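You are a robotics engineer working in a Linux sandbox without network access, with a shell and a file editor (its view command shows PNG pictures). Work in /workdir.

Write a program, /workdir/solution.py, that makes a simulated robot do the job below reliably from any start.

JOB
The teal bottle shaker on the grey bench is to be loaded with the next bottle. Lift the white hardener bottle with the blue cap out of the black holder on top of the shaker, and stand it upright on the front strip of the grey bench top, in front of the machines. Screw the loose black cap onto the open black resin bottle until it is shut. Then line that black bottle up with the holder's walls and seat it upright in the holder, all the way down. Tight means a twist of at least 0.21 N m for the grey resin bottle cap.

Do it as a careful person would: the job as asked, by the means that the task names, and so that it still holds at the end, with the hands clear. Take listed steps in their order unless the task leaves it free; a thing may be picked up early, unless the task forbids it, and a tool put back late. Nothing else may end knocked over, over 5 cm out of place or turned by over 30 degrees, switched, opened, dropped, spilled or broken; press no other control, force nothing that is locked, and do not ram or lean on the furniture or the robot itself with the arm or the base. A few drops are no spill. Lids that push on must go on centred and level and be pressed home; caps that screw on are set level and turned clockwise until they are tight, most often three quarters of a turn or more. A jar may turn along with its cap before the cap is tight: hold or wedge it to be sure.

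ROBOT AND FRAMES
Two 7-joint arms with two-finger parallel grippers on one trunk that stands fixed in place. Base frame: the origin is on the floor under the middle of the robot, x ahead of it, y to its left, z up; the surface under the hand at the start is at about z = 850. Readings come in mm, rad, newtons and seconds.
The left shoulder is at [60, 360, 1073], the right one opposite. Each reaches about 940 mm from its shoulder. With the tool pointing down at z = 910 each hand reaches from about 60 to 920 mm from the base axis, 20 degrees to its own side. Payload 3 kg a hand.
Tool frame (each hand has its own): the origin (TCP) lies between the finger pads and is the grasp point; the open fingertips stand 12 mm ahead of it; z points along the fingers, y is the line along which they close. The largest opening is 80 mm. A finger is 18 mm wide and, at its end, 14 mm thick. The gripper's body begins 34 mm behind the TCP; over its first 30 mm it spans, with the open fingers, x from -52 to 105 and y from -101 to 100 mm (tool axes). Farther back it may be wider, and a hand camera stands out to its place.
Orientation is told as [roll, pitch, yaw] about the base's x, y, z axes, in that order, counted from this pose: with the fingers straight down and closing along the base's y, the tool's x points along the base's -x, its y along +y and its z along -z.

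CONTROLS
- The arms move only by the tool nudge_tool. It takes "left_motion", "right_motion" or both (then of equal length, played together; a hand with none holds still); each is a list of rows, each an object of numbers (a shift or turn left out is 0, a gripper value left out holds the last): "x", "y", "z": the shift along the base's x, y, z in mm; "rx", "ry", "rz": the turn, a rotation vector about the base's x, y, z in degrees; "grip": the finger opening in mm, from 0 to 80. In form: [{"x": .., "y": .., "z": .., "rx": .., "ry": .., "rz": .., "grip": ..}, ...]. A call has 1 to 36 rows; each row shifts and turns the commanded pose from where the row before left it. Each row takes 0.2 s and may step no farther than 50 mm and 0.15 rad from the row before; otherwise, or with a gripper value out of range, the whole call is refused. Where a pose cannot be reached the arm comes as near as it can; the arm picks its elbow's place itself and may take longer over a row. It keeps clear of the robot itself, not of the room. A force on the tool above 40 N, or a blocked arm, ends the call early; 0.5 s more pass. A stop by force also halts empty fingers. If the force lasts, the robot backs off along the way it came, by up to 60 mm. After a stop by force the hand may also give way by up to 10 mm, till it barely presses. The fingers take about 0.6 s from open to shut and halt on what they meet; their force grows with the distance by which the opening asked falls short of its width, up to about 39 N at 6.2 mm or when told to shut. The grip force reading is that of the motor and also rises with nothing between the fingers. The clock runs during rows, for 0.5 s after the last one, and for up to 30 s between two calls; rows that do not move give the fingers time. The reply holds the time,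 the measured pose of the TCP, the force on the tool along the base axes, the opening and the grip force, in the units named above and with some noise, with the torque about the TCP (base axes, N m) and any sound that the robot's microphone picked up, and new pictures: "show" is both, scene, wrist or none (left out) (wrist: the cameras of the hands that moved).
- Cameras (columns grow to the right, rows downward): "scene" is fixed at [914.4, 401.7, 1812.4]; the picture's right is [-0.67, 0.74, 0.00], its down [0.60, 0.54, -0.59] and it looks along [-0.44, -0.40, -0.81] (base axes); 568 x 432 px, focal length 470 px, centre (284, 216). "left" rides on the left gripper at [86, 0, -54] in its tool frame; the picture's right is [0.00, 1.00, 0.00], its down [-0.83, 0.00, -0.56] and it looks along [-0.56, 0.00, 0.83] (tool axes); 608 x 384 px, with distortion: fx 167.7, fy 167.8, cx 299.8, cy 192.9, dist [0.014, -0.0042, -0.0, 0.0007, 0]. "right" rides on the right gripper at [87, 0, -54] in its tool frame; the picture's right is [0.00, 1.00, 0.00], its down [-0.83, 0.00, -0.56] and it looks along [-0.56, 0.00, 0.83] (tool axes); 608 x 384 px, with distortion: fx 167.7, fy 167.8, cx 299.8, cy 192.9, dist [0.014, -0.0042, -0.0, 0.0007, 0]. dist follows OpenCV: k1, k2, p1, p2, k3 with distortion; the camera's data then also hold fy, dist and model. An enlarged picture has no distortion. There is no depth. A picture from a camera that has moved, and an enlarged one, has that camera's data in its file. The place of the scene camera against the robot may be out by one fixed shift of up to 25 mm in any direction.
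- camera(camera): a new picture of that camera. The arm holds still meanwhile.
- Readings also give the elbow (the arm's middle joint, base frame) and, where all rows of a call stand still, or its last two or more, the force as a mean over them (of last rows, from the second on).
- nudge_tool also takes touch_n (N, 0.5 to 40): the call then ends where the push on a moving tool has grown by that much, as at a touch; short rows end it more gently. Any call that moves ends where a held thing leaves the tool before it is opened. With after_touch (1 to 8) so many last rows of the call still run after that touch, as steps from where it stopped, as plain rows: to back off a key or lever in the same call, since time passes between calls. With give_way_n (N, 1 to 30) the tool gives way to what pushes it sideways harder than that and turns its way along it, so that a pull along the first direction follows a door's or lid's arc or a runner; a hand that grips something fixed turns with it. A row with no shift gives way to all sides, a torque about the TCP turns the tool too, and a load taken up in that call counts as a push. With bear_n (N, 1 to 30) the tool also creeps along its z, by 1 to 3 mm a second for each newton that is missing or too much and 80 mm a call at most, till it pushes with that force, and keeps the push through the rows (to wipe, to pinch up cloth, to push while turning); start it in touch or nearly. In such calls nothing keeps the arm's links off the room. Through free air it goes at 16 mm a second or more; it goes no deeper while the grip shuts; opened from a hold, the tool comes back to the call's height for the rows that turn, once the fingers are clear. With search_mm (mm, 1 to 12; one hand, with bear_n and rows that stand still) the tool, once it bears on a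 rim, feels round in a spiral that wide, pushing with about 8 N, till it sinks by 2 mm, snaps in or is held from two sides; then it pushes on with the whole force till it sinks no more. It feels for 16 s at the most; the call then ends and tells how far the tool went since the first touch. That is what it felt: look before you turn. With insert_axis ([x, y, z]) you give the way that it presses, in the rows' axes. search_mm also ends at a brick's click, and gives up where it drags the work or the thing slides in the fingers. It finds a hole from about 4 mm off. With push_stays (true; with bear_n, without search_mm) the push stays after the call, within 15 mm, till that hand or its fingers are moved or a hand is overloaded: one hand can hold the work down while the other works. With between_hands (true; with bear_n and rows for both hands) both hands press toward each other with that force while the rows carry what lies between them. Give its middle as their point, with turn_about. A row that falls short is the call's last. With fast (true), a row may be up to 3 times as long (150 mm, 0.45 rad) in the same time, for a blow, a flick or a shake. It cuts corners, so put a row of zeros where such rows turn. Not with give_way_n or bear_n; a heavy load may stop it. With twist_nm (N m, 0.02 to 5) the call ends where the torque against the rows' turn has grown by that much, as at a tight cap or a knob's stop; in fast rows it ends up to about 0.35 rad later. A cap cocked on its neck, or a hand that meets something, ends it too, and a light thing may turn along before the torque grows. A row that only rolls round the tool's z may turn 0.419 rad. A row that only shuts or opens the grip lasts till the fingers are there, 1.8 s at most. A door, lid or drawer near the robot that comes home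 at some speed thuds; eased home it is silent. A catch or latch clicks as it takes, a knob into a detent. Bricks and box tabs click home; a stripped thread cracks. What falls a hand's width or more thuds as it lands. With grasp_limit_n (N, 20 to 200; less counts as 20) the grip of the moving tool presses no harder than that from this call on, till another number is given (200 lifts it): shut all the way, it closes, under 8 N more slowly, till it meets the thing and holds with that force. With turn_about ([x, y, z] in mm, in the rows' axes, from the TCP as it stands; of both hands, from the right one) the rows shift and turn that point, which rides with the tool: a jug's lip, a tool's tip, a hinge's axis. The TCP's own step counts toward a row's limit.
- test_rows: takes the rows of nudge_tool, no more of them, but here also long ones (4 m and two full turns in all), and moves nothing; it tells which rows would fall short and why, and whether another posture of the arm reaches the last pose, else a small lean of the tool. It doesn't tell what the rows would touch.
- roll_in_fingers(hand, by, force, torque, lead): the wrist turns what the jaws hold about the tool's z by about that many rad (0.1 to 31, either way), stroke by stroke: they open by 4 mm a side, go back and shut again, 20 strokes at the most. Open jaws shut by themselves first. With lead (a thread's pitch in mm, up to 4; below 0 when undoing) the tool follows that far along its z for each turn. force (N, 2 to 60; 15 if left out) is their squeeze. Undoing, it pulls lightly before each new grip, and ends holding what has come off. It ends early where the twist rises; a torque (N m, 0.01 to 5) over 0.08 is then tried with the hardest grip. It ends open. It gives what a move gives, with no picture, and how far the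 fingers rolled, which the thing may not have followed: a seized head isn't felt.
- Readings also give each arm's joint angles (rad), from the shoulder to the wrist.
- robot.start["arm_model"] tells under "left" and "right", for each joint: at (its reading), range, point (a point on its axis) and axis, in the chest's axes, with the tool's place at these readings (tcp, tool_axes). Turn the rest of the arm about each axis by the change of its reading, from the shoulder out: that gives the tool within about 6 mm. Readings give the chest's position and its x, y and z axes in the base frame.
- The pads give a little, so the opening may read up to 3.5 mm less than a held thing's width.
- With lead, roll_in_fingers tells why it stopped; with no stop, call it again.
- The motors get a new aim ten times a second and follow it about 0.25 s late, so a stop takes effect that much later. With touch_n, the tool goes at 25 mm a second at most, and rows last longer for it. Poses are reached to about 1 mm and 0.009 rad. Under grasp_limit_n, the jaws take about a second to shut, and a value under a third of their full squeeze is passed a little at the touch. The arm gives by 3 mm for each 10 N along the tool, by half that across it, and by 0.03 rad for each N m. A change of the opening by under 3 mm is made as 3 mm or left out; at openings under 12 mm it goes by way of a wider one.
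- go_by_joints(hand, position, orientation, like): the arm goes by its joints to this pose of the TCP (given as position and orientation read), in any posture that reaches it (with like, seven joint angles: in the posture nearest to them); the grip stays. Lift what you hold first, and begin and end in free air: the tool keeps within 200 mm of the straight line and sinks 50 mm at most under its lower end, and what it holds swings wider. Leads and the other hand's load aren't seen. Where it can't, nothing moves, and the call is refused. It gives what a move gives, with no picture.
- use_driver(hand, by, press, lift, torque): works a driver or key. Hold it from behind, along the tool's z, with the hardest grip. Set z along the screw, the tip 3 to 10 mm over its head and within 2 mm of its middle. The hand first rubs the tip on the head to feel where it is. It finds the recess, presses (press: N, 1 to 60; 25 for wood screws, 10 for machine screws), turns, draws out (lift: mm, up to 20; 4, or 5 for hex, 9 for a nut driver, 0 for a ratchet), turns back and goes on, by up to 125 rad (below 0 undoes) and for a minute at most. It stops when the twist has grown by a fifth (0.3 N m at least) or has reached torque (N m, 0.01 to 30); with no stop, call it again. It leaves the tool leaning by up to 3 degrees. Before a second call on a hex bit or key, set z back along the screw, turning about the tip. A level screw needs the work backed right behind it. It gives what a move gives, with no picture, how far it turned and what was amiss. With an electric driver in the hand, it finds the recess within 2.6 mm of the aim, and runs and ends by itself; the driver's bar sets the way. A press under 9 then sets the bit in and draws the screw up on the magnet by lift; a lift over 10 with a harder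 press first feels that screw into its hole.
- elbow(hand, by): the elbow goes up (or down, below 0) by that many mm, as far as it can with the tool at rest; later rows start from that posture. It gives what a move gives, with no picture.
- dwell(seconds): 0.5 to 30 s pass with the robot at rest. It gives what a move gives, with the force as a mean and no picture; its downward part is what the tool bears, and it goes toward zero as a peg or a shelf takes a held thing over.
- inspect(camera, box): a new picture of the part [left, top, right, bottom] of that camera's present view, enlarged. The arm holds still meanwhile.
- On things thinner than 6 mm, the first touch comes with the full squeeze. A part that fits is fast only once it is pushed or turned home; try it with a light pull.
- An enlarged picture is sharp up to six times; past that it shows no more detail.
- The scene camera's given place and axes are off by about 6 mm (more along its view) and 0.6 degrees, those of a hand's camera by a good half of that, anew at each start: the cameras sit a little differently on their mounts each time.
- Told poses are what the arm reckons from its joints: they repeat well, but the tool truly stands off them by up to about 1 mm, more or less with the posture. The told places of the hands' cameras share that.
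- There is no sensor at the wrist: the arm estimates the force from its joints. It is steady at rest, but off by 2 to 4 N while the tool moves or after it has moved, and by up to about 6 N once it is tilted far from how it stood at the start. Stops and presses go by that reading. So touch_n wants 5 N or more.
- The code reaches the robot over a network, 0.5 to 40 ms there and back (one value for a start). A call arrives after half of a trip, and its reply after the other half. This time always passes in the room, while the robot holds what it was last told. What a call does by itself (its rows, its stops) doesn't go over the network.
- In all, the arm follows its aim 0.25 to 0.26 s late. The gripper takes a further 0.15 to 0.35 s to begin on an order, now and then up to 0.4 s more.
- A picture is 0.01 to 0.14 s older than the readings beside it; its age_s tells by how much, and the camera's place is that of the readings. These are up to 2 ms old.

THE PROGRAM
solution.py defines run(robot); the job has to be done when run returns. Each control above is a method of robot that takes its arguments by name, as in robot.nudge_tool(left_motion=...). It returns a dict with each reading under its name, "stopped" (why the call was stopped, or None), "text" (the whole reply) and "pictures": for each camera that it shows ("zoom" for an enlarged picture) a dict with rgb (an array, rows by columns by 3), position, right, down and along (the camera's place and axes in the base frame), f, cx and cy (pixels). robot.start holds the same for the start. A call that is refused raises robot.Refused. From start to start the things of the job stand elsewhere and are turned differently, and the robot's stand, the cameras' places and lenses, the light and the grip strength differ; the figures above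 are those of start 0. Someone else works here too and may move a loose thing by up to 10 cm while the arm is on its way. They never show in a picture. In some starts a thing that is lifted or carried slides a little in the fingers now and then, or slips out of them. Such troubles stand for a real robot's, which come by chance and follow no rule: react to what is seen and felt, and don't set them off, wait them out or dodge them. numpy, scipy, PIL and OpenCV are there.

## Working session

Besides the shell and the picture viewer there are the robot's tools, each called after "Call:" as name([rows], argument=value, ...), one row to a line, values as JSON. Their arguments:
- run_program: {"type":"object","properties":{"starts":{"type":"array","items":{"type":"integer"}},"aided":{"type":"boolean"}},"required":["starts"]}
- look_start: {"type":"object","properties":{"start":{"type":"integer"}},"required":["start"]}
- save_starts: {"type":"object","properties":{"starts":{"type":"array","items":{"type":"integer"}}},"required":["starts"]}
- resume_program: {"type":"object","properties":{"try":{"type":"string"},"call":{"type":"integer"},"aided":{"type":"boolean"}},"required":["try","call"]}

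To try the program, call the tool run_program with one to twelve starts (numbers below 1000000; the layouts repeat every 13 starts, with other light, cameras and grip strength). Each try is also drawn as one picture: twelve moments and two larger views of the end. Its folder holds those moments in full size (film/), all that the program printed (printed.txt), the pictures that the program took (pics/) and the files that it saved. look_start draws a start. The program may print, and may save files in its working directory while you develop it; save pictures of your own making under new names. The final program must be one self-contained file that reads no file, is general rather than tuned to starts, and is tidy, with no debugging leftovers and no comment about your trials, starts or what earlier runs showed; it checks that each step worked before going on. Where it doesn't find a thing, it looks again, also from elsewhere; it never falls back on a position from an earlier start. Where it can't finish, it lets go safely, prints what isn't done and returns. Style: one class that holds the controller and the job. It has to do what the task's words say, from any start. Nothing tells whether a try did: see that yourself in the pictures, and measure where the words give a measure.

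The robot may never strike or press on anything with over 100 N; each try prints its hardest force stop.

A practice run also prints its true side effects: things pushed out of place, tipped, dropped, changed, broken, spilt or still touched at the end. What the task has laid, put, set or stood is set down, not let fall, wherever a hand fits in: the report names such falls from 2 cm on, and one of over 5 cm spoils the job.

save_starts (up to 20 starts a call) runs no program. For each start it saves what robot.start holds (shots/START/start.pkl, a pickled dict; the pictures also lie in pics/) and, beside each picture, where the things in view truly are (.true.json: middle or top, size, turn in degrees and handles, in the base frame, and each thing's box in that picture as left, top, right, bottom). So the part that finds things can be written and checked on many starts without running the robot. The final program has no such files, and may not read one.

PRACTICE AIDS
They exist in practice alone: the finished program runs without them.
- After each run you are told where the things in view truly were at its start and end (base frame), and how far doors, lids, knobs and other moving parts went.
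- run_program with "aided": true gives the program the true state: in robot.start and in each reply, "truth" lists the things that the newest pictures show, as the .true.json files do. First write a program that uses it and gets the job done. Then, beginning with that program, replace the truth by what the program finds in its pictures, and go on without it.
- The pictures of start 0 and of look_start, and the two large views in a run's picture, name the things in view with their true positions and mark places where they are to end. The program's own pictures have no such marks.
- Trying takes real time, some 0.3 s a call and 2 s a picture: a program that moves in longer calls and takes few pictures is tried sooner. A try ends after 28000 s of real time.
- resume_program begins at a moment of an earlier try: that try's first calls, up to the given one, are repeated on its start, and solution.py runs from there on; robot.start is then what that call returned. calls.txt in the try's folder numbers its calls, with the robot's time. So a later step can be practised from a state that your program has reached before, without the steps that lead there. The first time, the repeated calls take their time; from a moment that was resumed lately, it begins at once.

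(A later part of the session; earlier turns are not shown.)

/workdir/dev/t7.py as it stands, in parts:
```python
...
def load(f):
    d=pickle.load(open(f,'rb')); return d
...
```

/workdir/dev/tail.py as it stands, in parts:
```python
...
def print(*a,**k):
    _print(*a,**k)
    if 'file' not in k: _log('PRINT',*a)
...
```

Call:
run_program(starts=[570,571,572,573,574,575,576,577,578,579,580,581])

```text
start 570: the program ran to its end; ended at 246 s after 153 calls; force stops 0; side effects: none; picture: runs/055_start570/film.png
truly, at the start (base frame, mm): hardener bottle middle [835.0, -236.0, 1020.0], turned 173.0 degrees; resin bench front edge top [610.0, 310.0, 850.0], turned -90.0 degrees; grey resin bottle middle [608.0, -156.0, 934.0], turned -88.0 degrees; hardener bottle cap middle [835.0, -236.0, 1087.0], turned 173.0 degrees; grey resin bottle cap middle [600.0, -300.0, 860.0], turned 90.0 degrees; curing chamber door middle [762.0, 416.0, 1044.0], turned to 0.0 degrees (shut 0.0, open 110.0); ultrasonic cleaner lid middle [854.0, 80.0, 1005.0], turned to -0.0 degrees (shut 0.0, open 95.0); ultrasonic cleaner power switch middle [774.0, 150.0, 902.0], turned to -7.0 degrees (shut -7.0, open 7.0); bottle shaker mix button middle [745.0, -225.0, 898.0], slid to -0.0 (shut 0.0, open 3.0); stirring stick middle [746.0, -510.0, 920.0], turned 90.0 degrees; ultrasonic cleaner clean button middle [774.0, 105.0, 898.0], slid to -0.0 (shut 0.0, open 3.0); bottle shaker power switch middle [745.0, -185.0, 902.0], turned to -7.0 degrees (shut -7.0, open 7.0); bottle shaker holder middle [840.0, -240.0, 960.0], slid to -0.0 (shut -8.0, open 8.0); sooty hot end middle [620.0, 100.0, 873.0], turned -90.0 degrees; bottle shaker plug middle [790.0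, -395.0, 882.0], turned 90.0 degrees; mixing cup middle [620.0, -580.0, 893.0], turned -110.0 degrees
truly, at the end (base frame, mm): hardener bottle middle [612.0, 187.0, 924.0], turned -151.0 degrees; resin bench front edge top [610.0, 310.0, 850.0], turned -90.0 degrees; grey resin bottle middle [840.0, -240.0, 1030.0], turned -89.0 degrees; bottle shaker holder well top [840.0, -240.0, 946.0], turned -90.0 degrees; hardener bottle cap middle [612.0, 187.0, 991.0], turned -151.0 degrees; sooty hot end middle [620.0, 100.0, 873.0], turned -90.0 degrees; sooty hot end middle [620.0, 30.0, 873.0], turned -90.0 degrees; ultrasonic cleaner lid middle [854.0, 80.0, 1005.0], turned to -0.0 degrees (shut 0.0, open 95.0); ultrasonic cleaner clean button middle [774.0, 105.0, 898.0], slid to -0.0 (shut 0.0, open 3.0); ultrasonic cleaner power switch middle [774.0, 150.0, 902.0], turned to -7.0 degrees (shut -7.0, open 7.0); curing chamber door middle [762.0, 416.0, 1044.0], turned to 0.0 degrees (shut 0.0, open 110.0)
truly, parts that move: curing chamber door turns from 0 (shut) to 110 (open) degrees: 0 at the start, 0 to 0 on the way, 0 at the end; ultrasonic cleaner lid turns from 0 (shut) to 95 (open) degrees: -0 at the start, -0 to -0 on the way, -0 at the end; ultrasonic cleaner power switch turns from -7 (shut) to 7 (open) degrees: -7 at the start, -7 to -7 on the way, -7 at the end; bottle shaker mix button slides from 0 (shut) to 3 (open) mm: -0 at the start, -0 to -0 on the way, -0 at the end; ultrasonic cleaner clean button slides from 0 (shut) to 3 (open) mm: -0 at the start, -0 to -0 on the way, -0 at the end; bottle shaker power switch turns from -7 (shut) to 7 (open) degrees: -7 at the start, -7 to -7 on the way, -7 at the end; bottle shaker holder slides from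 -8 (shut) to 8 (open) mm: -0 at the start, -0.2 to -0 on the way, -0.2 at the end; vacuum pot power switch turns from -7 (shut) to 7 (open) degrees: -7 at the start, -7 to -7 on the way, -7 at the end
The shaker is loaded.

start 571: the program ran to its end; ended at 237 s after 149 calls; force stops 0; side effects: none; picture: runs/055_start571/film.png
truly, at the start (base frame, mm): hardener bottle middle [790.0, -140.0, 1020.0], turned 90.0 degrees; resin bench front edge top [560.0, 410.0, 850.0], turned -90.0 degrees; grey resin bottle middle [562.0, -35.0, 934.0], turned 48.0 degrees; bottle shaker holder well top [790.0, -140.0, 946.0], turned -90.0 degrees; hardener bottle cap middle [790.0, -140.0, 1087.0], turned 90.0 degrees; ultrasonic cleaner lid middle [804.0, 180.0, 1005.0], turned to -0.0 degrees (shut 0.0, open 95.0); sooty hot end middle [570.0, 200.0, 873.0], turned -90.0 degrees; sooty hot end middle [570.0, 130.0, 873.0], turned -90.0 degrees; stirring stick middle [696.0, -410.0, 920.0], turned 90.0 degrees; bottle shaker holder middle [790.0, -140.0, 960.0], slid to -0.0 (shut -8.0, open 8.0); ultrasonic cleaner clean button middle [724.0, 205.0, 898.0], slid to -0.0 (shut 0.0, open 3.0); ultrasonic cleaner power switch middle [724.0, 250.0, 902.0], turned to -7.0 degrees (shut -7.0, open 7.0); bottle shaker plug middle [740.0, -295.0, 882.0], turned 90.0 degrees; bottle shaker mix button middle [695.0, -125.0, 898.0], slid to -0.0 (shut 0.0, open 3.0); stirrer pot middle [680.0, -410.0, 890.0], turned 90.0 degrees; grey resin bottle cap middle [550.0, -200.0, 860.0], turned 90.0 degrees
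truly, at the end (base frame, mm): hardener bottle middle [562.0, 289.0, 924.0], turned 126.0 degrees; resin bench front edge top [560.0, 410.0, 850.0], turned -90.0 degrees; grey resin bottle middle [789.0, -139.0, 1030.0], turned 88.0 degrees; bottle shaker holder well top [790.0, -140.0, 946.0], turned -90.0 degrees; hardener bottle cap middle [562.0, 289.0, 991.0], turned 126.0 degrees; sooty hot end middle [570.0, 130.0, 873.0], turned -90.0 degrees; sooty hot end middle [570.0, 200.0, 873.0], turned -90.0 degrees; ultrasonic cleaner lid middle [804.0, 180.0, 1005.0], turned to -0.0 degrees (shut 0.0, open 95.0); ultrasonic cleaner clean button middle [724.0, 205.0, 898.0], slid to -0.0 (shut 0.0, open 3.0); ultrasonic cleaner power switch middle [724.0, 250.0, 902.0], turned to -7.0 degrees (shut -7.0, open 7.0); washed resin rabbit middle [564.0, 560.0, 882.0], turned -90.0 degrees
truly, parts that move: ultrasonic cleaner lid turns from 0 (shut) to 95 (open) degrees: -0 at the start, -0 to -0 on the way, -0 at the end; bottle shaker holder slides from -8 (shut) to 8 (open) mm: -0 at the start, -0 to 0.1 on the way, 0 at the end; ultrasonic cleaner clean button slides from 0 (shut) to 3 (open) mm: -0 at the start, -0 to -0 on the way, -0 at the end; ultrasonic cleaner power switch turns from -7 (shut) to 7 (open) degrees: -7 at the start, -7 to -7 on the way, -7 at the end; bottle shaker mix button slides from 0 (shut) to 3 (open) mm: -0 at the start, -0 to -0 on the way, -0 at the end; bottle shaker power switch turns from -7 (shut) to 7 (open) degrees: -7 at the start, -7 to -7 on the way, -7 at the end; vacuum pot power switch turns from -7 (shut) to 7 (open) degrees: -7 at the start, -7 to -7 on the way, -7 at the end; vacuum pot lid turns from 0 (shut) to 100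 (open) degrees: -0 at the start, -0 to -0 on the way, -0 at the end
The shaker is loaded.

start 572: the program ran to its end; ended at 236 s after 147 calls; force stops 0; side effects: none; picture: runs/055_start572/film.png
truly, at the start (base frame, mm): hardener bottle middle [789.0, -198.0, 1020.0], turned -97.0 degrees; resin bench front edge top [560.0, 360.0, 850.0], turned -90.0 degrees; grey resin bottle middle [589.0, -120.0, 934.0], turned 54.0 degrees; ultrasonic cleaner lid middle [804.0, 130.0, 1005.0], turned to -0.0 degrees (shut 0.0, open 95.0); ultrasonic cleaner clean button middle [724.0, 155.0, 898.0], slid to -0.0 (shut 0.0, open 3.0); ultrasonic cleaner power switch middle [724.0, 200.0, 902.0], turned to -7.0 degrees (shut -7.0, open 7.0); sooty hot end middle [570.0, 80.0, 873.0], turned -90.0 degrees; sooty hot end middle [570.0, 150.0, 873.0], turned -90.0 degrees; hardener bottle cap middle [789.0, -198.0, 1087.0], turned -97.0 degrees; stirring stick middle [696.0, -460.0, 920.0], turned 90.0 degrees; bottle shaker power switch middle [695.0, -135.0, 902.0], turned to -7.0 degrees (shut -7.0, open 7.0); curing chamber door middle [712.0, 466.0, 1044.0], turned to 0.0 degrees (shut 0.0, open 110.0); mixing cup middle [570.0, -530.0, 893.0], turned -110.0 degrees; bottle shaker holder middle [790.0, -190.0, 960.0], slid to -0.0 (shut -8.0, open 8.0); stirrer pot middle [680.0, -460.0, 890.0], turned 90.0 degrees; bottle shaker mix button middle [695.0, -175.0, 898.0], slid to -0.0 (shut 0.0, open 3.0)
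truly, at the end (base frame, mm): hardener bottle middle [558.0, 237.0, 924.0], turned -59.0 degrees; resin bench front edge top [560.0, 360.0, 850.0], turned -90.0 degrees; grey resin bottle middle [791.0, -191.0, 1030.0], turned 88.0 degrees; hardener bottle cap middle [558.0, 237.0, 991.0], turned -59.0 degrees; sooty hot end middle [570.0, 150.0, 873.0], turned -90.0 degrees; sooty hot end middle [570.0, 80.0, 873.0], turned -90.0 degrees; ultrasonic cleaner lid middle [804.0, 130.0, 1005.0], turned to -0.0 degrees (shut 0.0, open 95.0); ultrasonic cleaner clean button middle [724.0, 155.0, 898.0], slid to -0.0 (shut 0.0, open 3.0); ultrasonic cleaner power switch middle [724.0, 200.0, 902.0], turned to -7.0 degrees (shut -7.0, open 7.0); curing chamber door middle [712.0, 466.0, 1044.0], turned to 0.0 degrees (shut 0.0, open 110.0); washed resin rabbit middle [564.0, 510.0, 882.0], turned -90.0 degrees
truly, parts that move: ultrasonic cleaner lid turns from 0 (shut) to 95 (open) degrees: -0 at the start, -0 to -0 on the way, -0 at the end; ultrasonic cleaner clean button slides from 0 (shut) to 3 (open) mm: -0 at the start, -0 to -0 on the way, -0 at the end; ultrasonic cleaner power switch turns from -7 (shut) to 7 (open) degrees: -7 at the start, -7 to -7 on the way, -7 at the end; bottle shaker power switch turns from -7 (shut) to 7 (open) degrees: -7 at the start, -7 to -7 on the way, -7 at the end; curing chamber door turns from 0 (shut) to 110 (open) degrees: 0 at the start, 0 to 0 on the way, 0 at the end; bottle shaker holder slides from -8 (shut) to 8 (open) mm: -0 at the start, -0 to -0 on the way, -0 at the end; bottle shaker mix button slides from 0 (shut) to 3 (open) mm: -0 at the start, -0 to -0 on the way, -0 at the end; vacuum pot lid turns from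 0 (shut) to 100 (open) degrees: -0 at the start, -0 to -0 on the way, -0 at the end
The shaker is loaded.

start 573: the program ran to its end; ended at 236 s after 148 calls; force stops 0; side effects: none; picture: runs/055_start573/film.png
truly, at the start (base frame, mm): hardener bottle middle [840.0, -190.0, 1020.0], turned 90.0 degrees; resin bench front edge top [610.0, 360.0, 850.0], turned -90.0 degrees; grey resin bottle middle [631.0, -104.0, 934.0], turned 169.0 degrees; bottle shaker holder well top [840.0, -190.0, 946.0], turned -90.0 degrees; ultrasonic cleaner lid middle [854.0, 130.0, 1005.0], turned to -0.0 degrees (shut 0.0, open 95.0); curing chamber door middle [762.0, 466.0, 1044.0], turned to 0.0 degrees (shut 0.0, open 110.0); ultrasonic cleaner power switch middle [774.0, 200.0, 902.0], turned to -7.0 degrees (shut -7.0, open 7.0); sooty hot end middle [620.0, 150.0, 873.0], turned -90.0 degrees; ultrasonic cleaner clean button middle [774.0, 155.0, 898.0], slid to -0.0 (shut 0.0, open 3.0); sooty hot end middle [620.0, 80.0, 873.0], turned -90.0 degrees; washed resin castle middle [610.0, 410.0, 882.0], turned -90.0 degrees; hardener bottle cap middle [840.0, -190.0, 1087.0], turned 90.0 degrees; grey resin bottle cap middle [600.0, -250.0, 860.0], turned 90.0 degrees; curing chamber cure button middle [755.0, 462.0, 896.0], slid to -0.0 (shut 0.0, open 3.0); washed resin rabbit middle [614.0, 510.0, 882.0], turned -90.0 degrees; bottle shaker mix button middle [745.0, -175.0, 898.0], slid to -0.0 (shut 0.0, open 3.0)
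truly, at the end (base frame, mm): hardener bottle middle [612.0, 238.0, 924.0], turned 125.0 degrees; resin bench front edge top [610.0, 360.0, 850.0], turned -90.0 degrees; grey resin bottle middle [839.0, -191.0, 1030.0], turned -180.0 degrees; bottle shaker holder well top [840.0, -190.0, 946.0], turned -90.0 degrees; hardener bottle cap middle [612.0, 238.0, 991.0], turned 125.0 degrees; sooty hot end middle [620.0, 150.0, 873.0], turned -90.0 degrees; sooty hot end middle [620.0, 80.0, 873.0], turned -90.0 degrees; ultrasonic cleaner lid middle [854.0, 130.0, 1005.0], turned to -0.0 degrees (shut 0.0, open 95.0); ultrasonic cleaner clean button middle [774.0, 155.0, 898.0], slid to -0.0 (shut 0.0, open 3.0); ultrasonic cleaner power switch middle [774.0, 200.0, 902.0], turned to -7.0 degrees (shut -7.0, open 7.0)
truly, parts that move: ultrasonic cleaner lid turns from 0 (shut) to 95 (open) degrees: -0 at the start, -0 to -0 on the way, -0 at the end; curing chamber door turns from 0 (shut) to 110 (open) degrees: 0 at the start, 0 to 0 on the way, 0 at the end; ultrasonic cleaner power switch turns from -7 (shut) to 7 (open) degrees: -7 at the start, -7 to -7 on the way, -7 at the end; ultrasonic cleaner clean button slides from 0 (shut) to 3 (open) mm: -0 at the start, -0 to -0 on the way, -0 at the end; curing chamber cure button slides from 0 (shut) to 3 (open) mm: -0 at the start, -0 to -0 on the way, -0 at the end; bottle shaker mix button slides from 0 (shut) to 3 (open) mm: -0 at the start, -0 to -0 on the way, -0 at the end; bottle shaker power switch turns from -7 (shut) to 7 (open) degrees: -7 at the start, -7 to -7 on the way, -7 at the end; bottle shaker holder slides from -8 (shut) to 8 (open) mm: -0 at the start, -0 to 0.1 on the way, 0.1 at the end
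The shaker is loaded.

start 574: the program ran to its end; ended at 240 s after 149 calls; force stops 0; side effects: none; picture: runs/055_start574/film.png
truly, at the start (base frame, mm): hardener bottle middle [790.0, -190.0, 1020.0], turned 90.0 degrees; resin bench front edge top [560.0, 360.0, 850.0], turned -90.0 degrees; grey resin bottle middle [565.0, -104.0, 934.0], turned -26.0 degrees; hardener bottle cap middle [790.0, -190.0, 1087.0], turned 90.0 degrees; ultrasonic cleaner lid middle [804.0, 130.0, 1005.0], turned to -0.0 degrees (shut 0.0, open 95.0); curing chamber door middle [712.0, 466.0, 1044.0], turned to 0.0 degrees (shut 0.0, open 110.0); ultrasonic cleaner power switch middle [724.0, 200.0, 902.0], turned to -7.0 degrees (shut -7.0, open 7.0); bottle shaker holder middle [790.0, -190.0, 960.0], slid to -0.0 (shut -8.0, open 8.0); ultrasonic cleaner clean button middle [724.0, 155.0, 898.0], slid to -0.0 (shut 0.0, open 3.0); bottle shaker mix button middle [695.0, -175.0, 898.0], slid to -0.0 (shut 0.0, open 3.0); grey resin bottle cap middle [550.0, -250.0, 860.0], turned 90.0 degrees; bottle shaker power switch middle [695.0, -135.0, 902.0], turned to -7.0 degrees (shut -7.0, open 7.0); stirring stick middle [696.0, -460.0, 920.0], turned 90.0 degrees; sooty hot end middle [570.0, 150.0, 873.0], turned -90.0 degrees; bottle shaker plug middle [740.0, -345.0, 882.0], turned 90.0 degrees; sooty hot end middle [570.0, 80.0, 873.0], turned -90.0 degrees
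truly, at the end (base frame, mm): hardener bottle middle [560.0, 236.0, 924.0], turned 127.0 degrees; resin bench front edge top [560.0, 360.0, 850.0], turned -90.0 degrees; grey resin bottle middle [790.0, -190.0, 1030.0], turned 0.0 degrees; hardener bottle cap middle [560.0, 236.0, 991.0], turned 127.0 degrees; sooty hot end middle [570.0, 150.0, 873.0], turned -90.0 degrees; sooty hot end middle [570.0, 80.0, 873.0], turned -90.0 degrees; ultrasonic cleaner lid middle [804.0, 130.0, 1005.0], turned to -0.0 degrees (shut 0.0, open 95.0); ultrasonic cleaner clean button middle [724.0, 155.0, 898.0], slid to -0.0 (shut 0.0, open 3.0); ultrasonic cleaner power switch middle [724.0, 200.0, 902.0], turned to -7.0 degrees (shut -7.0, open 7.0); curing chamber door middle [712.0, 466.0, 1044.0], turned to 0.0 degrees (shut 0.0, open 110.0); washed resin rabbit middle [564.0, 510.0, 882.0], turned -90.0 degrees
truly, parts that move: ultrasonic cleaner lid turns from 0 (shut) to 95 (open) degrees: -0 at the start, -0 to -0 on the way, -0 at the end; curing chamber door turns from 0 (shut) to 110 (open) degrees: 0 at the start, 0 to 0 on the way, 0 at the end; ultrasonic cleaner power switch turns from -7 (shut) to 7 (open) degrees: -7 at the start, -7 to -7 on the way, -7 at the end; bottle shaker holder slides from -8 (shut) to 8 (open) mm: -0 at the start, -0 to -0 on the way, 0 at the end; ultrasonic cleaner clean button slides from 0 (shut) to 3 (open) mm: -0 at the start, -0 to -0 on the way, -0 at the end; bottle shaker mix button slides from 0 (shut) to 3 (open) mm: -0 at the start, -0 to -0 on the way, -0 at the end; bottle shaker power switch turns from -7 (shut) to 7 (open) degrees: -7 at the start, -7 to -7 on the way, -7 at the end; vacuum pot power switch turns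 from -7 (shut) to 7 (open) degrees: -7 at the start, -7 to -7 on the way, -7 at the end
The shaker is loaded.

start 575: the program ran to its end; ended at 242 s after 153 calls; force stops 0; side effects: none; picture: runs/055_start575/film.png
truly, at the start (base frame, mm): hardener bottle middle [740.0, -190.0, 1020.0], turned 90.0 degrees; resin bench front edge top [510.0, 360.0, 850.0], turned -90.0 degrees; grey resin bottle middle [517.0, -115.0, 934.0], turned 100.0 degrees; bottle shaker holder well top [740.0, -190.0, 946.0], turned -90.0 degrees; ultrasonic cleaner lid middle [754.0, 130.0, 1005.0], turned to -0.0 degrees (shut 0.0, open 95.0); curing chamber door middle [662.0, 466.0, 1044.0], turned to 0.0 degrees (shut 0.0, open 110.0); ultrasonic cleaner power switch middle [674.0, 200.0, 902.0], turned to -7.0 degrees (shut -7.0, open 7.0); ultrasonic cleaner clean button middle [674.0, 155.0, 898.0], slid to -0.0 (shut 0.0, open 3.0); hardener bottle cap middle [740.0, -190.0, 1087.0], turned 90.0 degrees; sooty hot end middle [520.0, 150.0, 873.0], turned -90.0 degrees; grey resin bottle cap middle [500.0, -250.0, 860.0], turned 90.0 degrees; sooty hot end middle [520.0, 80.0, 873.0], turned -90.0 degrees; curing chamber cure button middle [655.0, 462.0, 896.0], slid to -0.0 (shut 0.0, open 3.0); stirring stick middle [646.0, -460.0, 920.0], turned 90.0 degrees; washed resin castle middle [510.0, 410.0, 882.0], turned -90.0 degrees; mixing cup middle [520.0, -530.0, 893.0], turned -110.0 degrees
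truly, at the end (base frame, mm): hardener bottle middle [507.0, 235.0, 924.0], turned 129.0 degrees; resin bench front edge top [510.0, 360.0, 850.0], turned -90.0 degrees; grey resin bottle middle [740.0, -192.0, 1030.0], turned 90.0 degrees; bottle shaker holder well top [740.0, -190.0, 946.0], turned -90.0 degrees; hardener bottle cap middle [507.0, 235.0, 991.0], turned 129.0 degrees; sooty hot end middle [520.0, 150.0, 873.0], turned -90.0 degrees; ultrasonic cleaner lid middle [754.0, 130.0, 1005.0], turned to -0.0 degrees (shut 0.0, open 95.0); sooty hot end middle [520.0, 80.0, 873.0], turned -90.0 degrees; ultrasonic cleaner power switch middle [674.0, 200.0, 902.0], turned to -7.0 degrees (shut -7.0, open 7.0); ultrasonic cleaner clean button middle [674.0, 155.0, 898.0], slid to -0.0 (shut 0.0, open 3.0); curing chamber door middle [662.0, 466.0, 1044.0], turned to 0.0 degrees (shut 0.0, open 110.0); washed resin rabbit middle [514.0, 510.0, 882.0], turned -90.0 degrees; washed resin castle middle [510.0, 410.0, 882.0], turned -90.0 degrees
truly, parts that move: ultrasonic cleaner lid turns from 0 (shut) to 95 (open) degrees: -0 at the start, -0 to -0 on the way, -0 at the end; curing chamber door turns from 0 (shut) to 110 (open) degrees: 0 at the start, 0 to 0 on the way, 0 at the end; ultrasonic cleaner power switch turns from -7 (shut) to 7 (open) degrees: -7 at the start, -7 to -7 on the way, -7 at the end; ultrasonic cleaner clean button slides from 0 (shut) to 3 (open) mm: -0 at the start, -0 to -0 on the way, -0 at the end; curing chamber cure button slides from 0 (shut) to 3 (open) mm: -0 at the start, -0 to -0 on the way, -0 at the end; bottle shaker mix button slides from 0 (shut) to 3 (open) mm: -0 at the start, -0 to -0 on the way, -0 at the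 end; bottle shaker holder slides from -8 (shut) to 8 (open) mm: -0 at the start, -0.1 to -0 on the way, -0.1 at the end; bottle shaker power switch turns from -7 (shut) to 7 (open) degrees: -7 at the start, -7 to -7 on the way, -7 at the end
The shaker is loaded.

start 576: the program ran to its end; ended at 234 s after 149 calls; force stops 0; side effects: none; picture: runs/055_start576/film.png
truly, at the start (base frame, mm): hardener bottle middle [790.0, -190.0, 1020.0], turned 90.0 degrees; resin bench front edge top [560.0, 360.0, 850.0], turned -90.0 degrees; grey resin bottle middle [564.0, -86.0, 934.0], turned -156.0 degrees; hardener bottle cap middle [790.0, -190.0, 1087.0], turned 90.0 degrees; grey resin bottle cap middle [550.0, -250.0, 860.0], turned 90.0 degrees; ultrasonic cleaner lid middle [804.0, 130.0, 1005.0], turned to -0.0 degrees (shut 0.0, open 95.0); sooty hot end middle [570.0, 150.0, 873.0], turned -90.0 degrees; sooty hot end middle [570.0, 80.0, 873.0], turned -90.0 degrees; ultrasonic cleaner power switch middle [723.0, 200.0, 902.0], turned to -7.0 degrees (shut -7.0, open 7.0); bottle shaker mix button middle [695.0, -175.0, 898.0], slid to -0.0 (shut 0.0, open 3.0); ultrasonic cleaner clean button middle [724.0, 155.0, 898.0], slid to -0.0 (shut 0.0, open 3.0); bottle shaker power switch middle [695.0, -135.0, 902.0], turned to -7.0 degrees (shut -7.0, open 7.0); stirring stick middle [696.0, -460.0, 920.0], turned 90.0 degrees; curing chamber door middle [712.0, 466.0, 1044.0], turned to 0.0 degrees (shut 0.0, open 110.0); bottle shaker holder middle [790.0, -190.0, 960.0], slid to -0.0 (shut -8.0, open 8.0); mixing cup middle [570.0, -530.0, 893.0], turned -110.0 degrees
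truly, at the end (base frame, mm): hardener bottle middle [560.0, 237.0, 924.0], turned 127.0 degrees; resin bench front edge top [560.0, 360.0, 850.0], turned -90.0 degrees; grey resin bottle middle [790.0, -190.0, 1030.0], turned 179.0 degrees; hardener bottle cap middle [560.0, 237.0, 991.0], turned 127.0 degrees; sooty hot end middle [570.0, 150.0, 873.0], turned -90.0 degrees; sooty hot end middle [570.0, 80.0, 873.0], turned -90.0 degrees; ultrasonic cleaner lid middle [804.0, 130.0, 1005.0], turned to -0.0 degrees (shut 0.0, open 95.0); ultrasonic cleaner clean button middle [724.0, 155.0, 898.0], slid to -0.0 (shut 0.0, open 3.0); ultrasonic cleaner power switch middle [723.0, 200.0, 902.0], turned to -7.0 degrees (shut -7.0, open 7.0); washed resin rabbit middle [564.0, 510.0, 882.0], turned -90.0 degrees; curing chamber door middle [712.0, 466.0, 1044.0], turned to 0.0 degrees (shut 0.0, open 110.0)
truly, parts that move: ultrasonic cleaner lid turns from 0 (shut) to 95 (open) degrees: -0 at the start, -0 to -0 on the way, -0 at the end; ultrasonic cleaner power switch turns from -7 (shut) to 7 (open) degrees: -7 at the start, -7 to -7 on the way, -7 at the end; bottle shaker mix button slides from 0 (shut) to 3 (open) mm: -0 at the start, -0 to -0 on the way, -0 at the end; ultrasonic cleaner clean button slides from 0 (shut) to 3 (open) mm: -0 at the start, -0 to -0 on the way, -0 at the end; bottle shaker power switch turns from -7 (shut) to 7 (open) degrees: -7 at the start, -7 to -7 on the way, -7 at the end; curing chamber door turns from 0 (shut) to 110 (open) degrees: 0 at the start, 0 to 0 on the way, 0 at the end; bottle shaker holder slides from -8 (shut) to 8 (open) mm: -0 at the start, -0 to 0.2 on the way, 0.2 at the end; vacuum pot power switch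 turns from -7 (shut) to 7 (open) degrees: -7 at the start, -7 to -7 on the way, -7 at the end
The shaker is loaded.

start 577: the program ran to its end; ended at 238 s after 147 calls; force stops 0; side effects: none; picture: runs/055_start577/film.png
truly, at the start (base frame, mm): hardener bottle middle [792.0, -234.0, 1020.0], turned -165.0 degrees; resin bench front edge top [560.0, 310.0, 850.0], turned -90.0 degrees; grey resin bottle middle [554.0, -168.0, 934.0], turned 165.0 degrees; bottle shaker holder well top [790.0, -240.0, 946.0], turned -90.0 degrees; ultrasonic cleaner lid middle [804.0, 80.0, 1005.0], turned to -0.0 degrees (shut 0.0, open 95.0); curing chamber door middle [712.0, 416.0, 1044.0], turned to 0.0 degrees (shut 0.0, open 110.0); ultrasonic cleaner power switch middle [723.0, 150.0, 902.0], turned to -7.0 degrees (shut -7.0, open 7.0); ultrasonic cleaner clean button middle [724.0, 105.0, 898.0], slid to -0.0 (shut 0.0, open 3.0); sooty hot end middle [570.0, 100.0, 873.0], turned -90.0 degrees; grey resin bottle cap middle [550.0, -300.0, 860.0], turned 90.0 degrees; sooty hot end middle [570.0, 30.0, 873.0], turned -90.0 degrees; washed resin castle middle [560.0, 360.0, 882.0], turned -90.0 degrees; hardener bottle cap middle [792.0, -234.0, 1087.0], turned -165.0 degrees; curing chamber cure button middle [705.0, 412.0, 896.0], slid to -0.0 (shut 0.0, open 3.0); mixing cup middle [570.0, -580.0, 893.0], turned -110.0 degrees; bottle shaker mix button middle [695.0, -225.0, 898.0], slid to -0.0 (shut 0.0, open 3.0)
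truly, at the end (base frame, mm): hardener bottle middle [558.0, 188.0, 924.0], turned -128.0 degrees; resin bench front edge top [560.0, 310.0, 850.0], turned -90.0 degrees; grey resin bottle middle [789.0, -240.0, 1030.0], turned -179.0 degrees; bottle shaker holder well top [790.0, -240.0, 946.0], turned -90.0 degrees; hardener bottle cap middle [558.0, 188.0, 991.0], turned -128.0 degrees; sooty hot end middle [570.0, 100.0, 873.0], turned -90.0 degrees; ultrasonic cleaner lid middle [804.0, 80.0, 1005.0], turned to -0.0 degrees (shut 0.0, open 95.0); sooty hot end middle [570.0, 30.0, 873.0], turned -90.0 degrees; ultrasonic cleaner power switch middle [723.0, 150.0, 902.0], turned to -7.0 degrees (shut -7.0, open 7.0); ultrasonic cleaner clean button middle [724.0, 105.0, 898.0], slid to -0.0 (shut 0.0, open 3.0); curing chamber door middle [712.0, 416.0, 1044.0], turned to 0.0 degrees (shut 0.0, open 110.0); washed resin castle middle [560.0, 360.0, 882.0], turned -90.0 degrees
truly, parts that move: ultrasonic cleaner lid turns from 0 (shut) to 95 (open) degrees: -0 at the start, -0 to -0 on the way, -0 at the end; curing chamber door turns from 0 (shut) to 110 (open) degrees: 0 at the start, 0 to 0 on the way, 0 at the end; ultrasonic cleaner power switch turns from -7 (shut) to 7 (open) degrees: -7 at the start, -7 to -7 on the way, -7 at the end; ultrasonic cleaner clean button slides from 0 (shut) to 3 (open) mm: -0 at the start, -0 to -0 on the way, -0 at the end; curing chamber cure button slides from 0 (shut) to 3 (open) mm: -0 at the start, -0 to -0 on the way, -0 at the end; bottle shaker mix button slides from 0 (shut) to 3 (open) mm: -0 at the start, -0 to -0 on the way, -0 at the end; bottle shaker power switch turns from -7 (shut) to 7 (open) degrees: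 -7 at the start, -7 to -7 on the way, -7 at the end; bottle shaker holder slides from -8 (shut) to 8 (open) mm: -0 at the start, -0 to -0 on the way, 0 at the end
The shaker is loaded.

start 578: the program ran to its end; ended at 259 s after 154 calls; force stops 0; side effects: none; picture: runs/055_start578/film.png
truly, at the start (base frame, mm): hardener bottle middle [840.0, -190.0, 1020.0], turned 90.0 degrees; resin bench front edge top [610.0, 360.0, 850.0], turned -90.0 degrees; grey resin bottle middle [640.0, -98.0, 934.0], turned 62.0 degrees; bottle shaker holder well top [840.0, -190.0, 946.0], turned -90.0 degrees; hardener bottle cap middle [840.0, -190.0, 1087.0], turned 90.0 degrees; curing chamber door middle [762.0, 466.0, 1044.0], turned to 0.0 degrees (shut 0.0, open 110.0); ultrasonic cleaner lid middle [854.0, 130.0, 1005.0], turned to -0.0 degrees (shut 0.0, open 95.0); ultrasonic cleaner power switch middle [774.0, 200.0, 902.0], turned to -7.0 degrees (shut -7.0, open 7.0); sooty hot end middle [620.0, 150.0, 873.0], turned -90.0 degrees; ultrasonic cleaner clean button middle [774.0, 155.0, 898.0], slid to -0.0 (shut 0.0, open 3.0); sooty hot end middle [620.0, 80.0, 873.0], turned -90.0 degrees; washed resin castle middle [610.0, 410.0, 882.0], turned -90.0 degrees; stirring stick middle [746.0, -460.0, 920.0], turned 90.0 degrees; grey resin bottle cap middle [600.0, -250.0, 860.0], turned 90.0 degrees; bottle shaker holder middle [840.0, -190.0, 960.0], slid to -0.0 (shut -8.0, open 8.0); bottle shaker plug middle [790.0, -345.0, 882.0], turned 90.0 degrees
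truly, at the end (base frame, mm): hardener bottle middle [609.0, 237.0, 924.0], turned 125.0 degrees; resin bench front edge top [610.0, 360.0, 850.0], turned -90.0 degrees; grey resin bottle middle [840.0, -190.0, 1030.0], turned 89.0 degrees; bottle shaker holder well top [840.0, -190.0, 946.0], turned -90.0 degrees; hardener bottle cap middle [609.0, 237.0, 991.0], turned 125.0 degrees; sooty hot end middle [620.0, 150.0, 873.0], turned -90.0 degrees; sooty hot end middle [620.0, 80.0, 873.0], turned -90.0 degrees; ultrasonic cleaner lid middle [854.0, 130.0, 1005.0], turned to -0.0 degrees (shut 0.0, open 95.0); ultrasonic cleaner clean button middle [774.0, 155.0, 898.0], slid to -0.0 (shut 0.0, open 3.0); ultrasonic cleaner power switch middle [774.0, 200.0, 902.0], turned to -7.0 degrees (shut -7.0, open 7.0)
truly, parts that move: curing chamber door turns from 0 (shut) to 110 (open) degrees: 0 at the start, 0 to 0 on the way, 0 at the end; ultrasonic cleaner lid turns from 0 (shut) to 95 (open) degrees: -0 at the start, -0 to -0 on the way, -0 at the end; ultrasonic cleaner power switch turns from -7 (shut) to 7 (open) degrees: -7 at the start, -7 to -7 on the way, -7 at the end; ultrasonic cleaner clean button slides from 0 (shut) to 3 (open) mm: -0 at the start, -0 to -0 on the way, -0 at the end; bottle shaker holder slides from -8 (shut) to 8 (open) mm: -0 at the start, -0 to -0 on the way, 0 at the end; bottle shaker mix button slides from 0 (shut) to 3 (open) mm: -0 at the start, -0 to -0 on the way, -0 at the end; bottle shaker power switch turns from -7 (shut) to 7 (open) degrees: -7 at the start, -7 to -7 on the way, -7 at the end; vacuum pot power switch turns from -7 (shut) to 7 (open) degrees: -7 at the start, -7 to -7 on the way, -7 at the end
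The shaker is loaded.

start 579: the program ran to its end; ended at 235 s after 148 calls; force stops 0; side effects: none; picture: runs/055_start579/film.png
truly, at the start (base frame, mm): hardener bottle middle [740.0, -190.0, 1020.0], turned 90.0 degrees; resin bench front edge top [510.0, 360.0, 850.0], turned -90.0 degrees; grey resin bottle middle [533.0, -105.0, 934.0], turned -131.0 degrees; bottle shaker holder well top [740.0, -190.0, 946.0], turned -90.0 degrees; ultrasonic cleaner lid middle [754.0, 130.0, 1005.0], turned to -0.0 degrees (shut 0.0, open 95.0); ultrasonic cleaner power switch middle [674.0, 200.0, 902.0], turned to -7.0 degrees (shut -7.0, open 7.0); ultrasonic cleaner clean button middle [674.0, 155.0, 898.0], slid to -0.0 (shut 0.0, open 3.0); curing chamber door middle [662.0, 466.0, 1044.0], turned to 0.0 degrees (shut 0.0, open 110.0); hardener bottle cap middle [740.0, -190.0, 1087.0], turned 90.0 degrees; grey resin bottle cap middle [500.0, -250.0, 860.0], turned 90.0 degrees; sooty hot end middle [520.0, 150.0, 873.0], turned -90.0 degrees; sooty hot end middle [520.0, 80.0, 873.0], turned -90.0 degrees; bottle shaker mix button middle [645.0, -175.0, 898.0], slid to -0.0 (shut 0.0, open 3.0); bottle shaker power switch middle [645.0, -135.0, 902.0], turned to -7.0 degrees (shut -7.0, open 7.0); stirring stick middle [646.0, -460.0, 920.0], turned 90.0 degrees; bottle shaker holder middle [740.0, -190.0, 960.0], slid to -0.0 (shut -8.0, open 8.0)
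truly, at the end (base frame, mm): hardener bottle middle [512.0, 237.0, 924.0], turned 129.0 degrees; resin bench front edge top [510.0, 360.0, 850.0], turned -90.0 degrees; grey resin bottle middle [740.0, -191.0, 1030.0], turned -89.0 degrees; bottle shaker holder well top [740.0, -190.0, 946.0], turned -90.0 degrees; hardener bottle cap middle [512.0, 237.0, 991.0], turned 129.0 degrees; sooty hot end middle [520.0, 150.0, 873.0], turned -90.0 degrees; ultrasonic cleaner lid middle [754.0, 130.0, 1005.0], turned to -0.0 degrees (shut 0.0, open 95.0); sooty hot end middle [520.0, 80.0, 873.0], turned -90.0 degrees; ultrasonic cleaner power switch middle [674.0, 200.0, 902.0], turned to -7.0 degrees (shut -7.0, open 7.0); ultrasonic cleaner clean button middle [674.0, 155.0, 898.0], slid to -0.0 (shut 0.0, open 3.0); curing chamber door middle [662.0, 466.0, 1044.0], turned to 0.0 degrees (shut 0.0, open 110.0); washed resin rabbit middle [514.0, 510.0, 882.0], turned -90.0 degrees; washed resin castle middle [510.0, 410.0, 882.0], turned -90.0 degrees
truly, parts that move: ultrasonic cleaner lid turns from 0 (shut) to 95 (open) degrees: -0 at the start, -0 to -0 on the way, -0 at the end; ultrasonic cleaner power switch turns from -7 (shut) to 7 (open) degrees: -7 at the start, -7 to -7 on the way, -7 at the end; ultrasonic cleaner clean button slides from 0 (shut) to 3 (open) mm: -0 at the start, -0 to -0 on the way, -0 at the end; curing chamber door turns from 0 (shut) to 110 (open) degrees: 0 at the start, 0 to 0 on the way, 0 at the end; bottle shaker mix button slides from 0 (shut) to 3 (open) mm: -0 at the start, -0 to -0 on the way, -0 at the end; bottle shaker power switch turns from -7 (shut) to 7 (open) degrees: -7 at the start, -7 to -7 on the way, -7 at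 the end; bottle shaker holder slides from -8 (shut) to 8 (open) mm: -0 at the start, -0 to -0 on the way, 0 at the end; vacuum pot power switch turns from -7 (shut) to 7 (open) degrees: -7 at the start, -7 to -7 on the way, -7 at the end
The shaker is loaded.

start 580: the program ran to its end; ended at 246 s after 154 calls; force stops 0; side effects: none; picture: runs/055_start580/film.png
truly, at the start (base frame, mm): hardener bottle middle [740.0, -190.0, 1020.0], turned 90.0 degrees; resin bench front edge top [510.0, 360.0, 850.0], turned -90.0 degrees; grey resin bottle middle [532.0, -93.0, 934.0], turned 99.0 degrees; bottle shaker holder well top [740.0, -190.0, 946.0], turned -90.0 degrees; hardener bottle cap middle [740.0, -190.0, 1087.0], turned 90.0 degrees; bottle shaker holder middle [740.0, -190.0, 960.0], slid to -0.0 (shut -8.0, open 8.0); stirring stick middle [646.0, -460.0, 920.0], turned 90.0 degrees; bottle shaker plug middle [690.0, -345.0, 882.0], turned 90.0 degrees; ultrasonic cleaner lid middle [754.0, 130.0, 1005.0], turned to -0.0 degrees (shut 0.0, open 95.0); bottle shaker mix button middle [645.0, -175.0, 898.0], slid to -0.0 (shut 0.0, open 3.0); stirrer pot middle [630.0, -460.0, 890.0], turned 90.0 degrees; curing chamber door middle [662.0, 466.0, 1044.0], turned to 0.0 degrees (shut 0.0, open 110.0); bottle shaker power switch middle [645.0, -135.0, 902.0], turned to -7.0 degrees (shut -7.0, open 7.0); vacuum pot power switch middle [725.0, -495.0, 905.0], turned to -7.0 degrees (shut -7.0, open 7.0); bottle shaker middle [740.0, -190.0, 892.0], turned -90.0 degrees; grey resin bottle cap middle [500.0, -250.0, 860.0], turned 90.0 degrees
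truly, at the end (base frame, mm): hardener bottle middle [508.0, 236.0, 924.0], turned 129.0 degrees; resin bench front edge top [510.0, 360.0, 850.0], turned -90.0 degrees; grey resin bottle middle [743.0, -192.0, 1030.0], turned 92.0 degrees; hardener bottle cap middle [508.0, 236.0, 991.0], turned 129.0 degrees; sooty hot end middle [520.0, 150.0, 873.0], turned -90.0 degrees; ultrasonic cleaner lid middle [754.0, 130.0, 1005.0], turned to -0.0 degrees (shut 0.0, open 95.0); sooty hot end middle [520.0, 80.0, 873.0], turned -90.0 degrees; ultrasonic cleaner power switch middle [674.0, 200.0, 902.0], turned to -7.0 degrees (shut -7.0, open 7.0); ultrasonic cleaner clean button middle [674.0, 155.0, 898.0], slid to -0.0 (shut 0.0, open 3.0); curing chamber door middle [662.0, 466.0, 1044.0], turned to 0.0 degrees (shut 0.0, open 110.0); washed resin rabbit middle [514.0, 510.0, 882.0], turned -90.0 degrees; washed resin castle middle [510.0, 410.0, 882.0], turned -90.0 degrees
truly, parts that move: bottle shaker holder slides from -8 (shut) to 8 (open) mm: -0 at the start, -0 to -0 on the way, 0 at the end; ultrasonic cleaner lid turns from 0 (shut) to 95 (open) degrees: -0 at the start, -0 to -0 on the way, -0 at the end; bottle shaker mix button slides from 0 (shut) to 3 (open) mm: -0 at the start, -0 to -0 on the way, -0 at the end; curing chamber door turns from 0 (shut) to 110 (open) degrees: 0 at the start, 0 to 0 on the way, 0 at the end; bottle shaker power switch turns from -7 (shut) to 7 (open) degrees: -7 at the start, -7 to -7 on the way, -7 at the end; vacuum pot power switch turns from -7 (shut) to 7 (open) degrees: -7 at the start, -7 to -7 on the way, -7 at the end; vacuum pot lid turns from 0 (shut) to 100 (open) degrees: -0 at the start, -0 to -0 on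 the way, -0 at the end; ultrasonic cleaner clean button slides from 0 (shut) to 3 (open) mm: -0 at the start, -0 to -0 on the way, -0 at the end
The shaker is loaded.

start 581: the program ran to its end; ended at 241 s after 149 calls; force stops 0; side effects: none; picture: runs/055_start581/film.png
truly, at the start (base frame, mm): hardener bottle middle [740.0, -190.0, 1020.0], turned 90.0 degrees; resin bench front edge top [510.0, 360.0, 850.0], turned -90.0 degrees; grey resin bottle middle [514.0, -119.0, 934.0], turned 30.0 degrees; hardener bottle cap middle [740.0, -190.0, 1087.0], turned 90.0 degrees; ultrasonic cleaner lid middle [754.0, 130.0, 1005.0], turned to -0.0 degrees (shut 0.0, open 95.0); curing chamber door middle [662.0, 466.0, 1044.0], turned to 0.0 degrees (shut 0.0, open 110.0); ultrasonic cleaner power switch middle [674.0, 200.0, 902.0], turned to -7.0 degrees (shut -7.0, open 7.0); ultrasonic cleaner clean button middle [674.0, 155.0, 898.0], slid to -0.0 (shut 0.0, open 3.0); sooty hot end middle [520.0, 150.0, 873.0], turned -90.0 degrees; sooty hot end middle [520.0, 80.0, 873.0], turned -90.0 degrees; bottle shaker holder middle [740.0, -190.0, 960.0], slid to -0.0 (shut -8.0, open 8.0); bottle shaker mix button middle [645.0, -175.0, 898.0], slid to -0.0 (shut 0.0, open 3.0); grey resin bottle cap middle [500.0, -250.0, 860.0], turned 90.0 degrees; bottle shaker power switch middle [645.0, -135.0, 902.0], turned to -7.0 degrees (shut -7.0, open 7.0); stirring stick middle [646.0, -460.0, 920.0], turned 90.0 degrees; washed resin castle middle [510.0, 410.0, 882.0], turned -90.0 degrees
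truly, at the end (base frame, mm): hardener bottle middle [510.0, 238.0, 924.0], turned 130.0 degrees; resin bench front edge top [510.0, 360.0, 850.0], turned -90.0 degrees; grey resin bottle middle [739.0, -190.0, 1030.0], turned -1.0 degrees; hardener bottle cap middle [510.0, 238.0, 991.0], turned 130.0 degrees; sooty hot end middle [520.0, 150.0, 873.0], turned -90.0 degrees; ultrasonic cleaner lid middle [754.0, 130.0, 1005.0], turned to -0.0 degrees (shut 0.0, open 95.0); sooty hot end middle [520.0, 80.0, 873.0], turned -90.0 degrees; ultrasonic cleaner power switch middle [674.0, 200.0, 902.0], turned to -7.0 degrees (shut -7.0, open 7.0); ultrasonic cleaner clean button middle [674.0, 155.0, 898.0], slid to -0.0 (shut 0.0, open 3.0); curing chamber door middle [662.0, 466.0, 1044.0], turned to 0.0 degrees (shut 0.0, open 110.0); washed resin rabbit middle [514.0, 510.0, 882.0], turned -90.0 degrees; washed resin castle middle [510.0, 410.0, 882.0], turned -90.0 degrees
truly, parts that move: ultrasonic cleaner lid turns from 0 (shut) to 95 (open) degrees: -0 at the start, -0 to -0 on the way, -0 at the end; curing chamber door turns from 0 (shut) to 110 (open) degrees: 0 at the start, 0 to 0 on the way, 0 at the end; ultrasonic cleaner power switch turns from -7 (shut) to 7 (open) degrees: -7 at the start, -7 to -7 on the way, -7 at the end; ultrasonic cleaner clean button slides from 0 (shut) to 3 (open) mm: -0 at the start, -0 to -0 on the way, -0 at the end; bottle shaker holder slides from -8 (shut) to 8 (open) mm: -0 at the start, -0.4 to -0 on the way, -0.4 at the end; bottle shaker mix button slides from 0 (shut) to 3 (open) mm: -0 at the start, -0 to -0 on the way, -0 at the end; bottle shaker power switch turns from -7 (shut) to 7 (open) degrees: -7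 at the start, -7 to -7 on the way, -7 at the end; vacuum pot power switch turns from -7 (shut) to 7 (open) degrees: -7 at the start, -7 to -7 on the way, -7 at the end
The shaker is loaded.
```

```bash
cd /workdir && cmp dev/main.py solution.py && echo same && for d in runs/055_start*; do echo "$d: $(cat $d/printed.txt | tr '\n' '|')"; done; ls runs/055_start570; sed -n 1,200p runs/055_start578/calls.txt | grep -n -i -E "roll_in|twist" | cut -c1-300
```

```text
same
runs/055_start570: The shaker is loaded.|
runs/055_start571: The shaker is loaded.|
runs/055_start572: The shaker is loaded.|
runs/055_start573: The shaker is loaded.|
runs/055_start574: The shaker is loaded.|
runs/055_start575: The shaker is loaded.|
runs/055_start576: The shaker is loaded.|
runs/055_start577: The shaker is loaded.|
runs/055_start578: The shaker is loaded.|
runs/055_start579: The shaker is loaded.|
runs/055_start580: The shaker is loaded.|
runs/055_start581: The shaker is loaded.|
calls.txt
film
film.png
pics
printed.txt
solution.py
106:106 180.1 s roll_in_fingers
```

View /workdir/runs/055_start578/film.png

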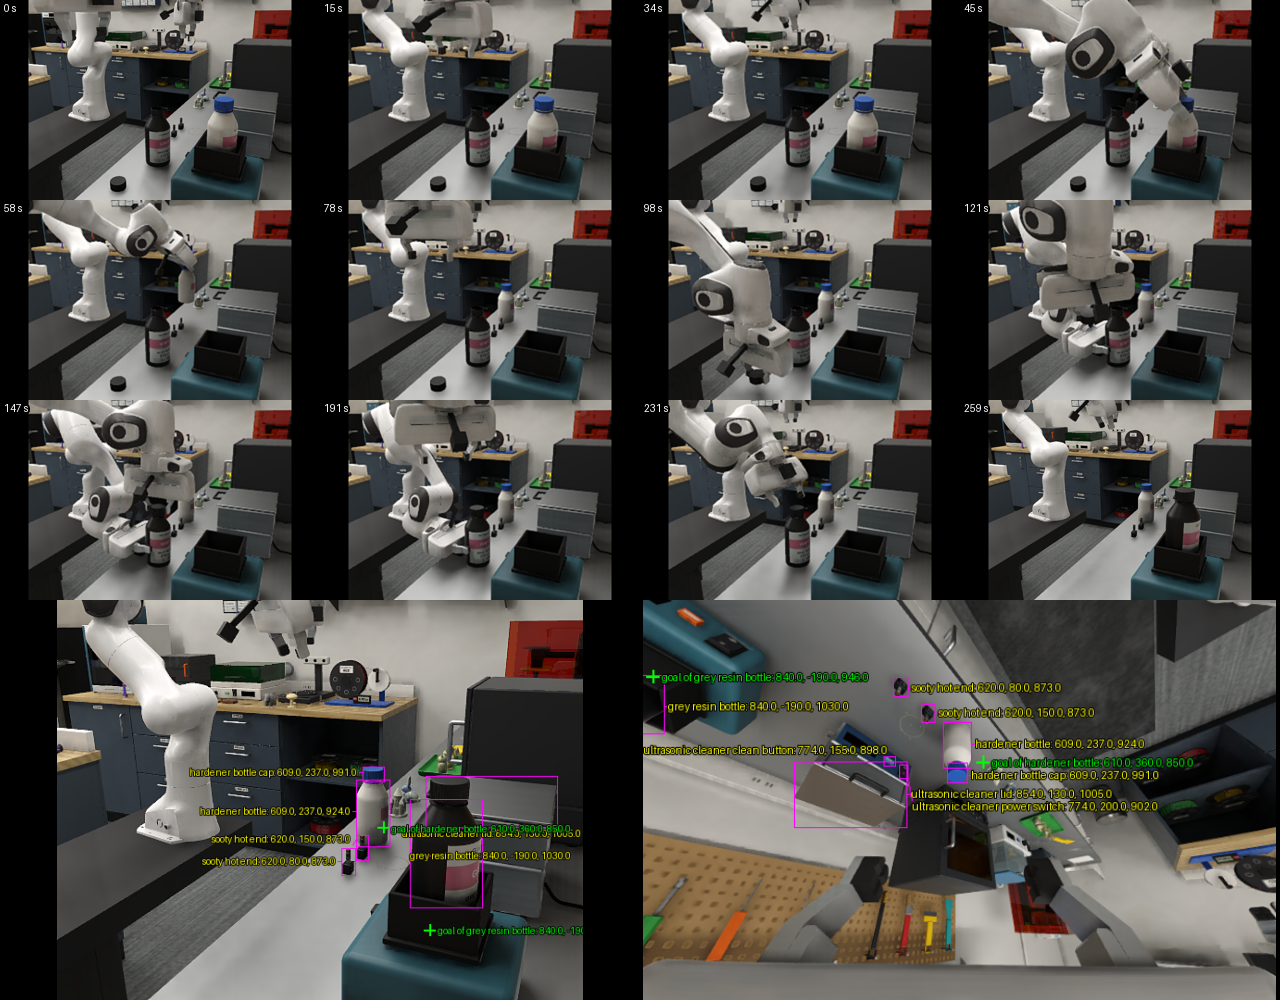

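```bash
cd /workdir && cmp solution.py runs/055_start581/solution.py && echo "solution.py is the one that ran"; f=$(grep -l "front edge" -r shots --include=*.true.json | head -1); echo $f; python - "$f" <<'E'
import json,sys
d=json.load(open(sys.argv[1]))
items=d if isinstance(d,list) else d.get("things",d)
for t in (items if isinstance(items,list) else items.items()):
    s=json.dumps(t)
    if "front edge" in s or "holder well" in s: print(s)
E
python - <<'E'
from PIL import Image
tiles=[Image.open(f"/workdir/runs/055_start{s}/film.png").crop((988,400,1252,600)).resize((396,300)) for s in range(570,582)]
sheet=Image.new("RGB",(396*4,900))
for i,t in enumerate(tiles): sheet.paste(t,(396*(i%4),300*(i//4)))
sheet.save("/workdir/dev/ends_055.png")
E
grep -n -i -E "open\(|debug|truth|start [0-9]|trial|earlier run" solution.py
```

```text
solution.py is the one that ran
shots/3/pics/000_scene.true.json
{"name": "resin bench front edge", "top": [510.0, 360.0, 850.0], "size": [1400.0, 140.0], "yaw": -90.0}
```

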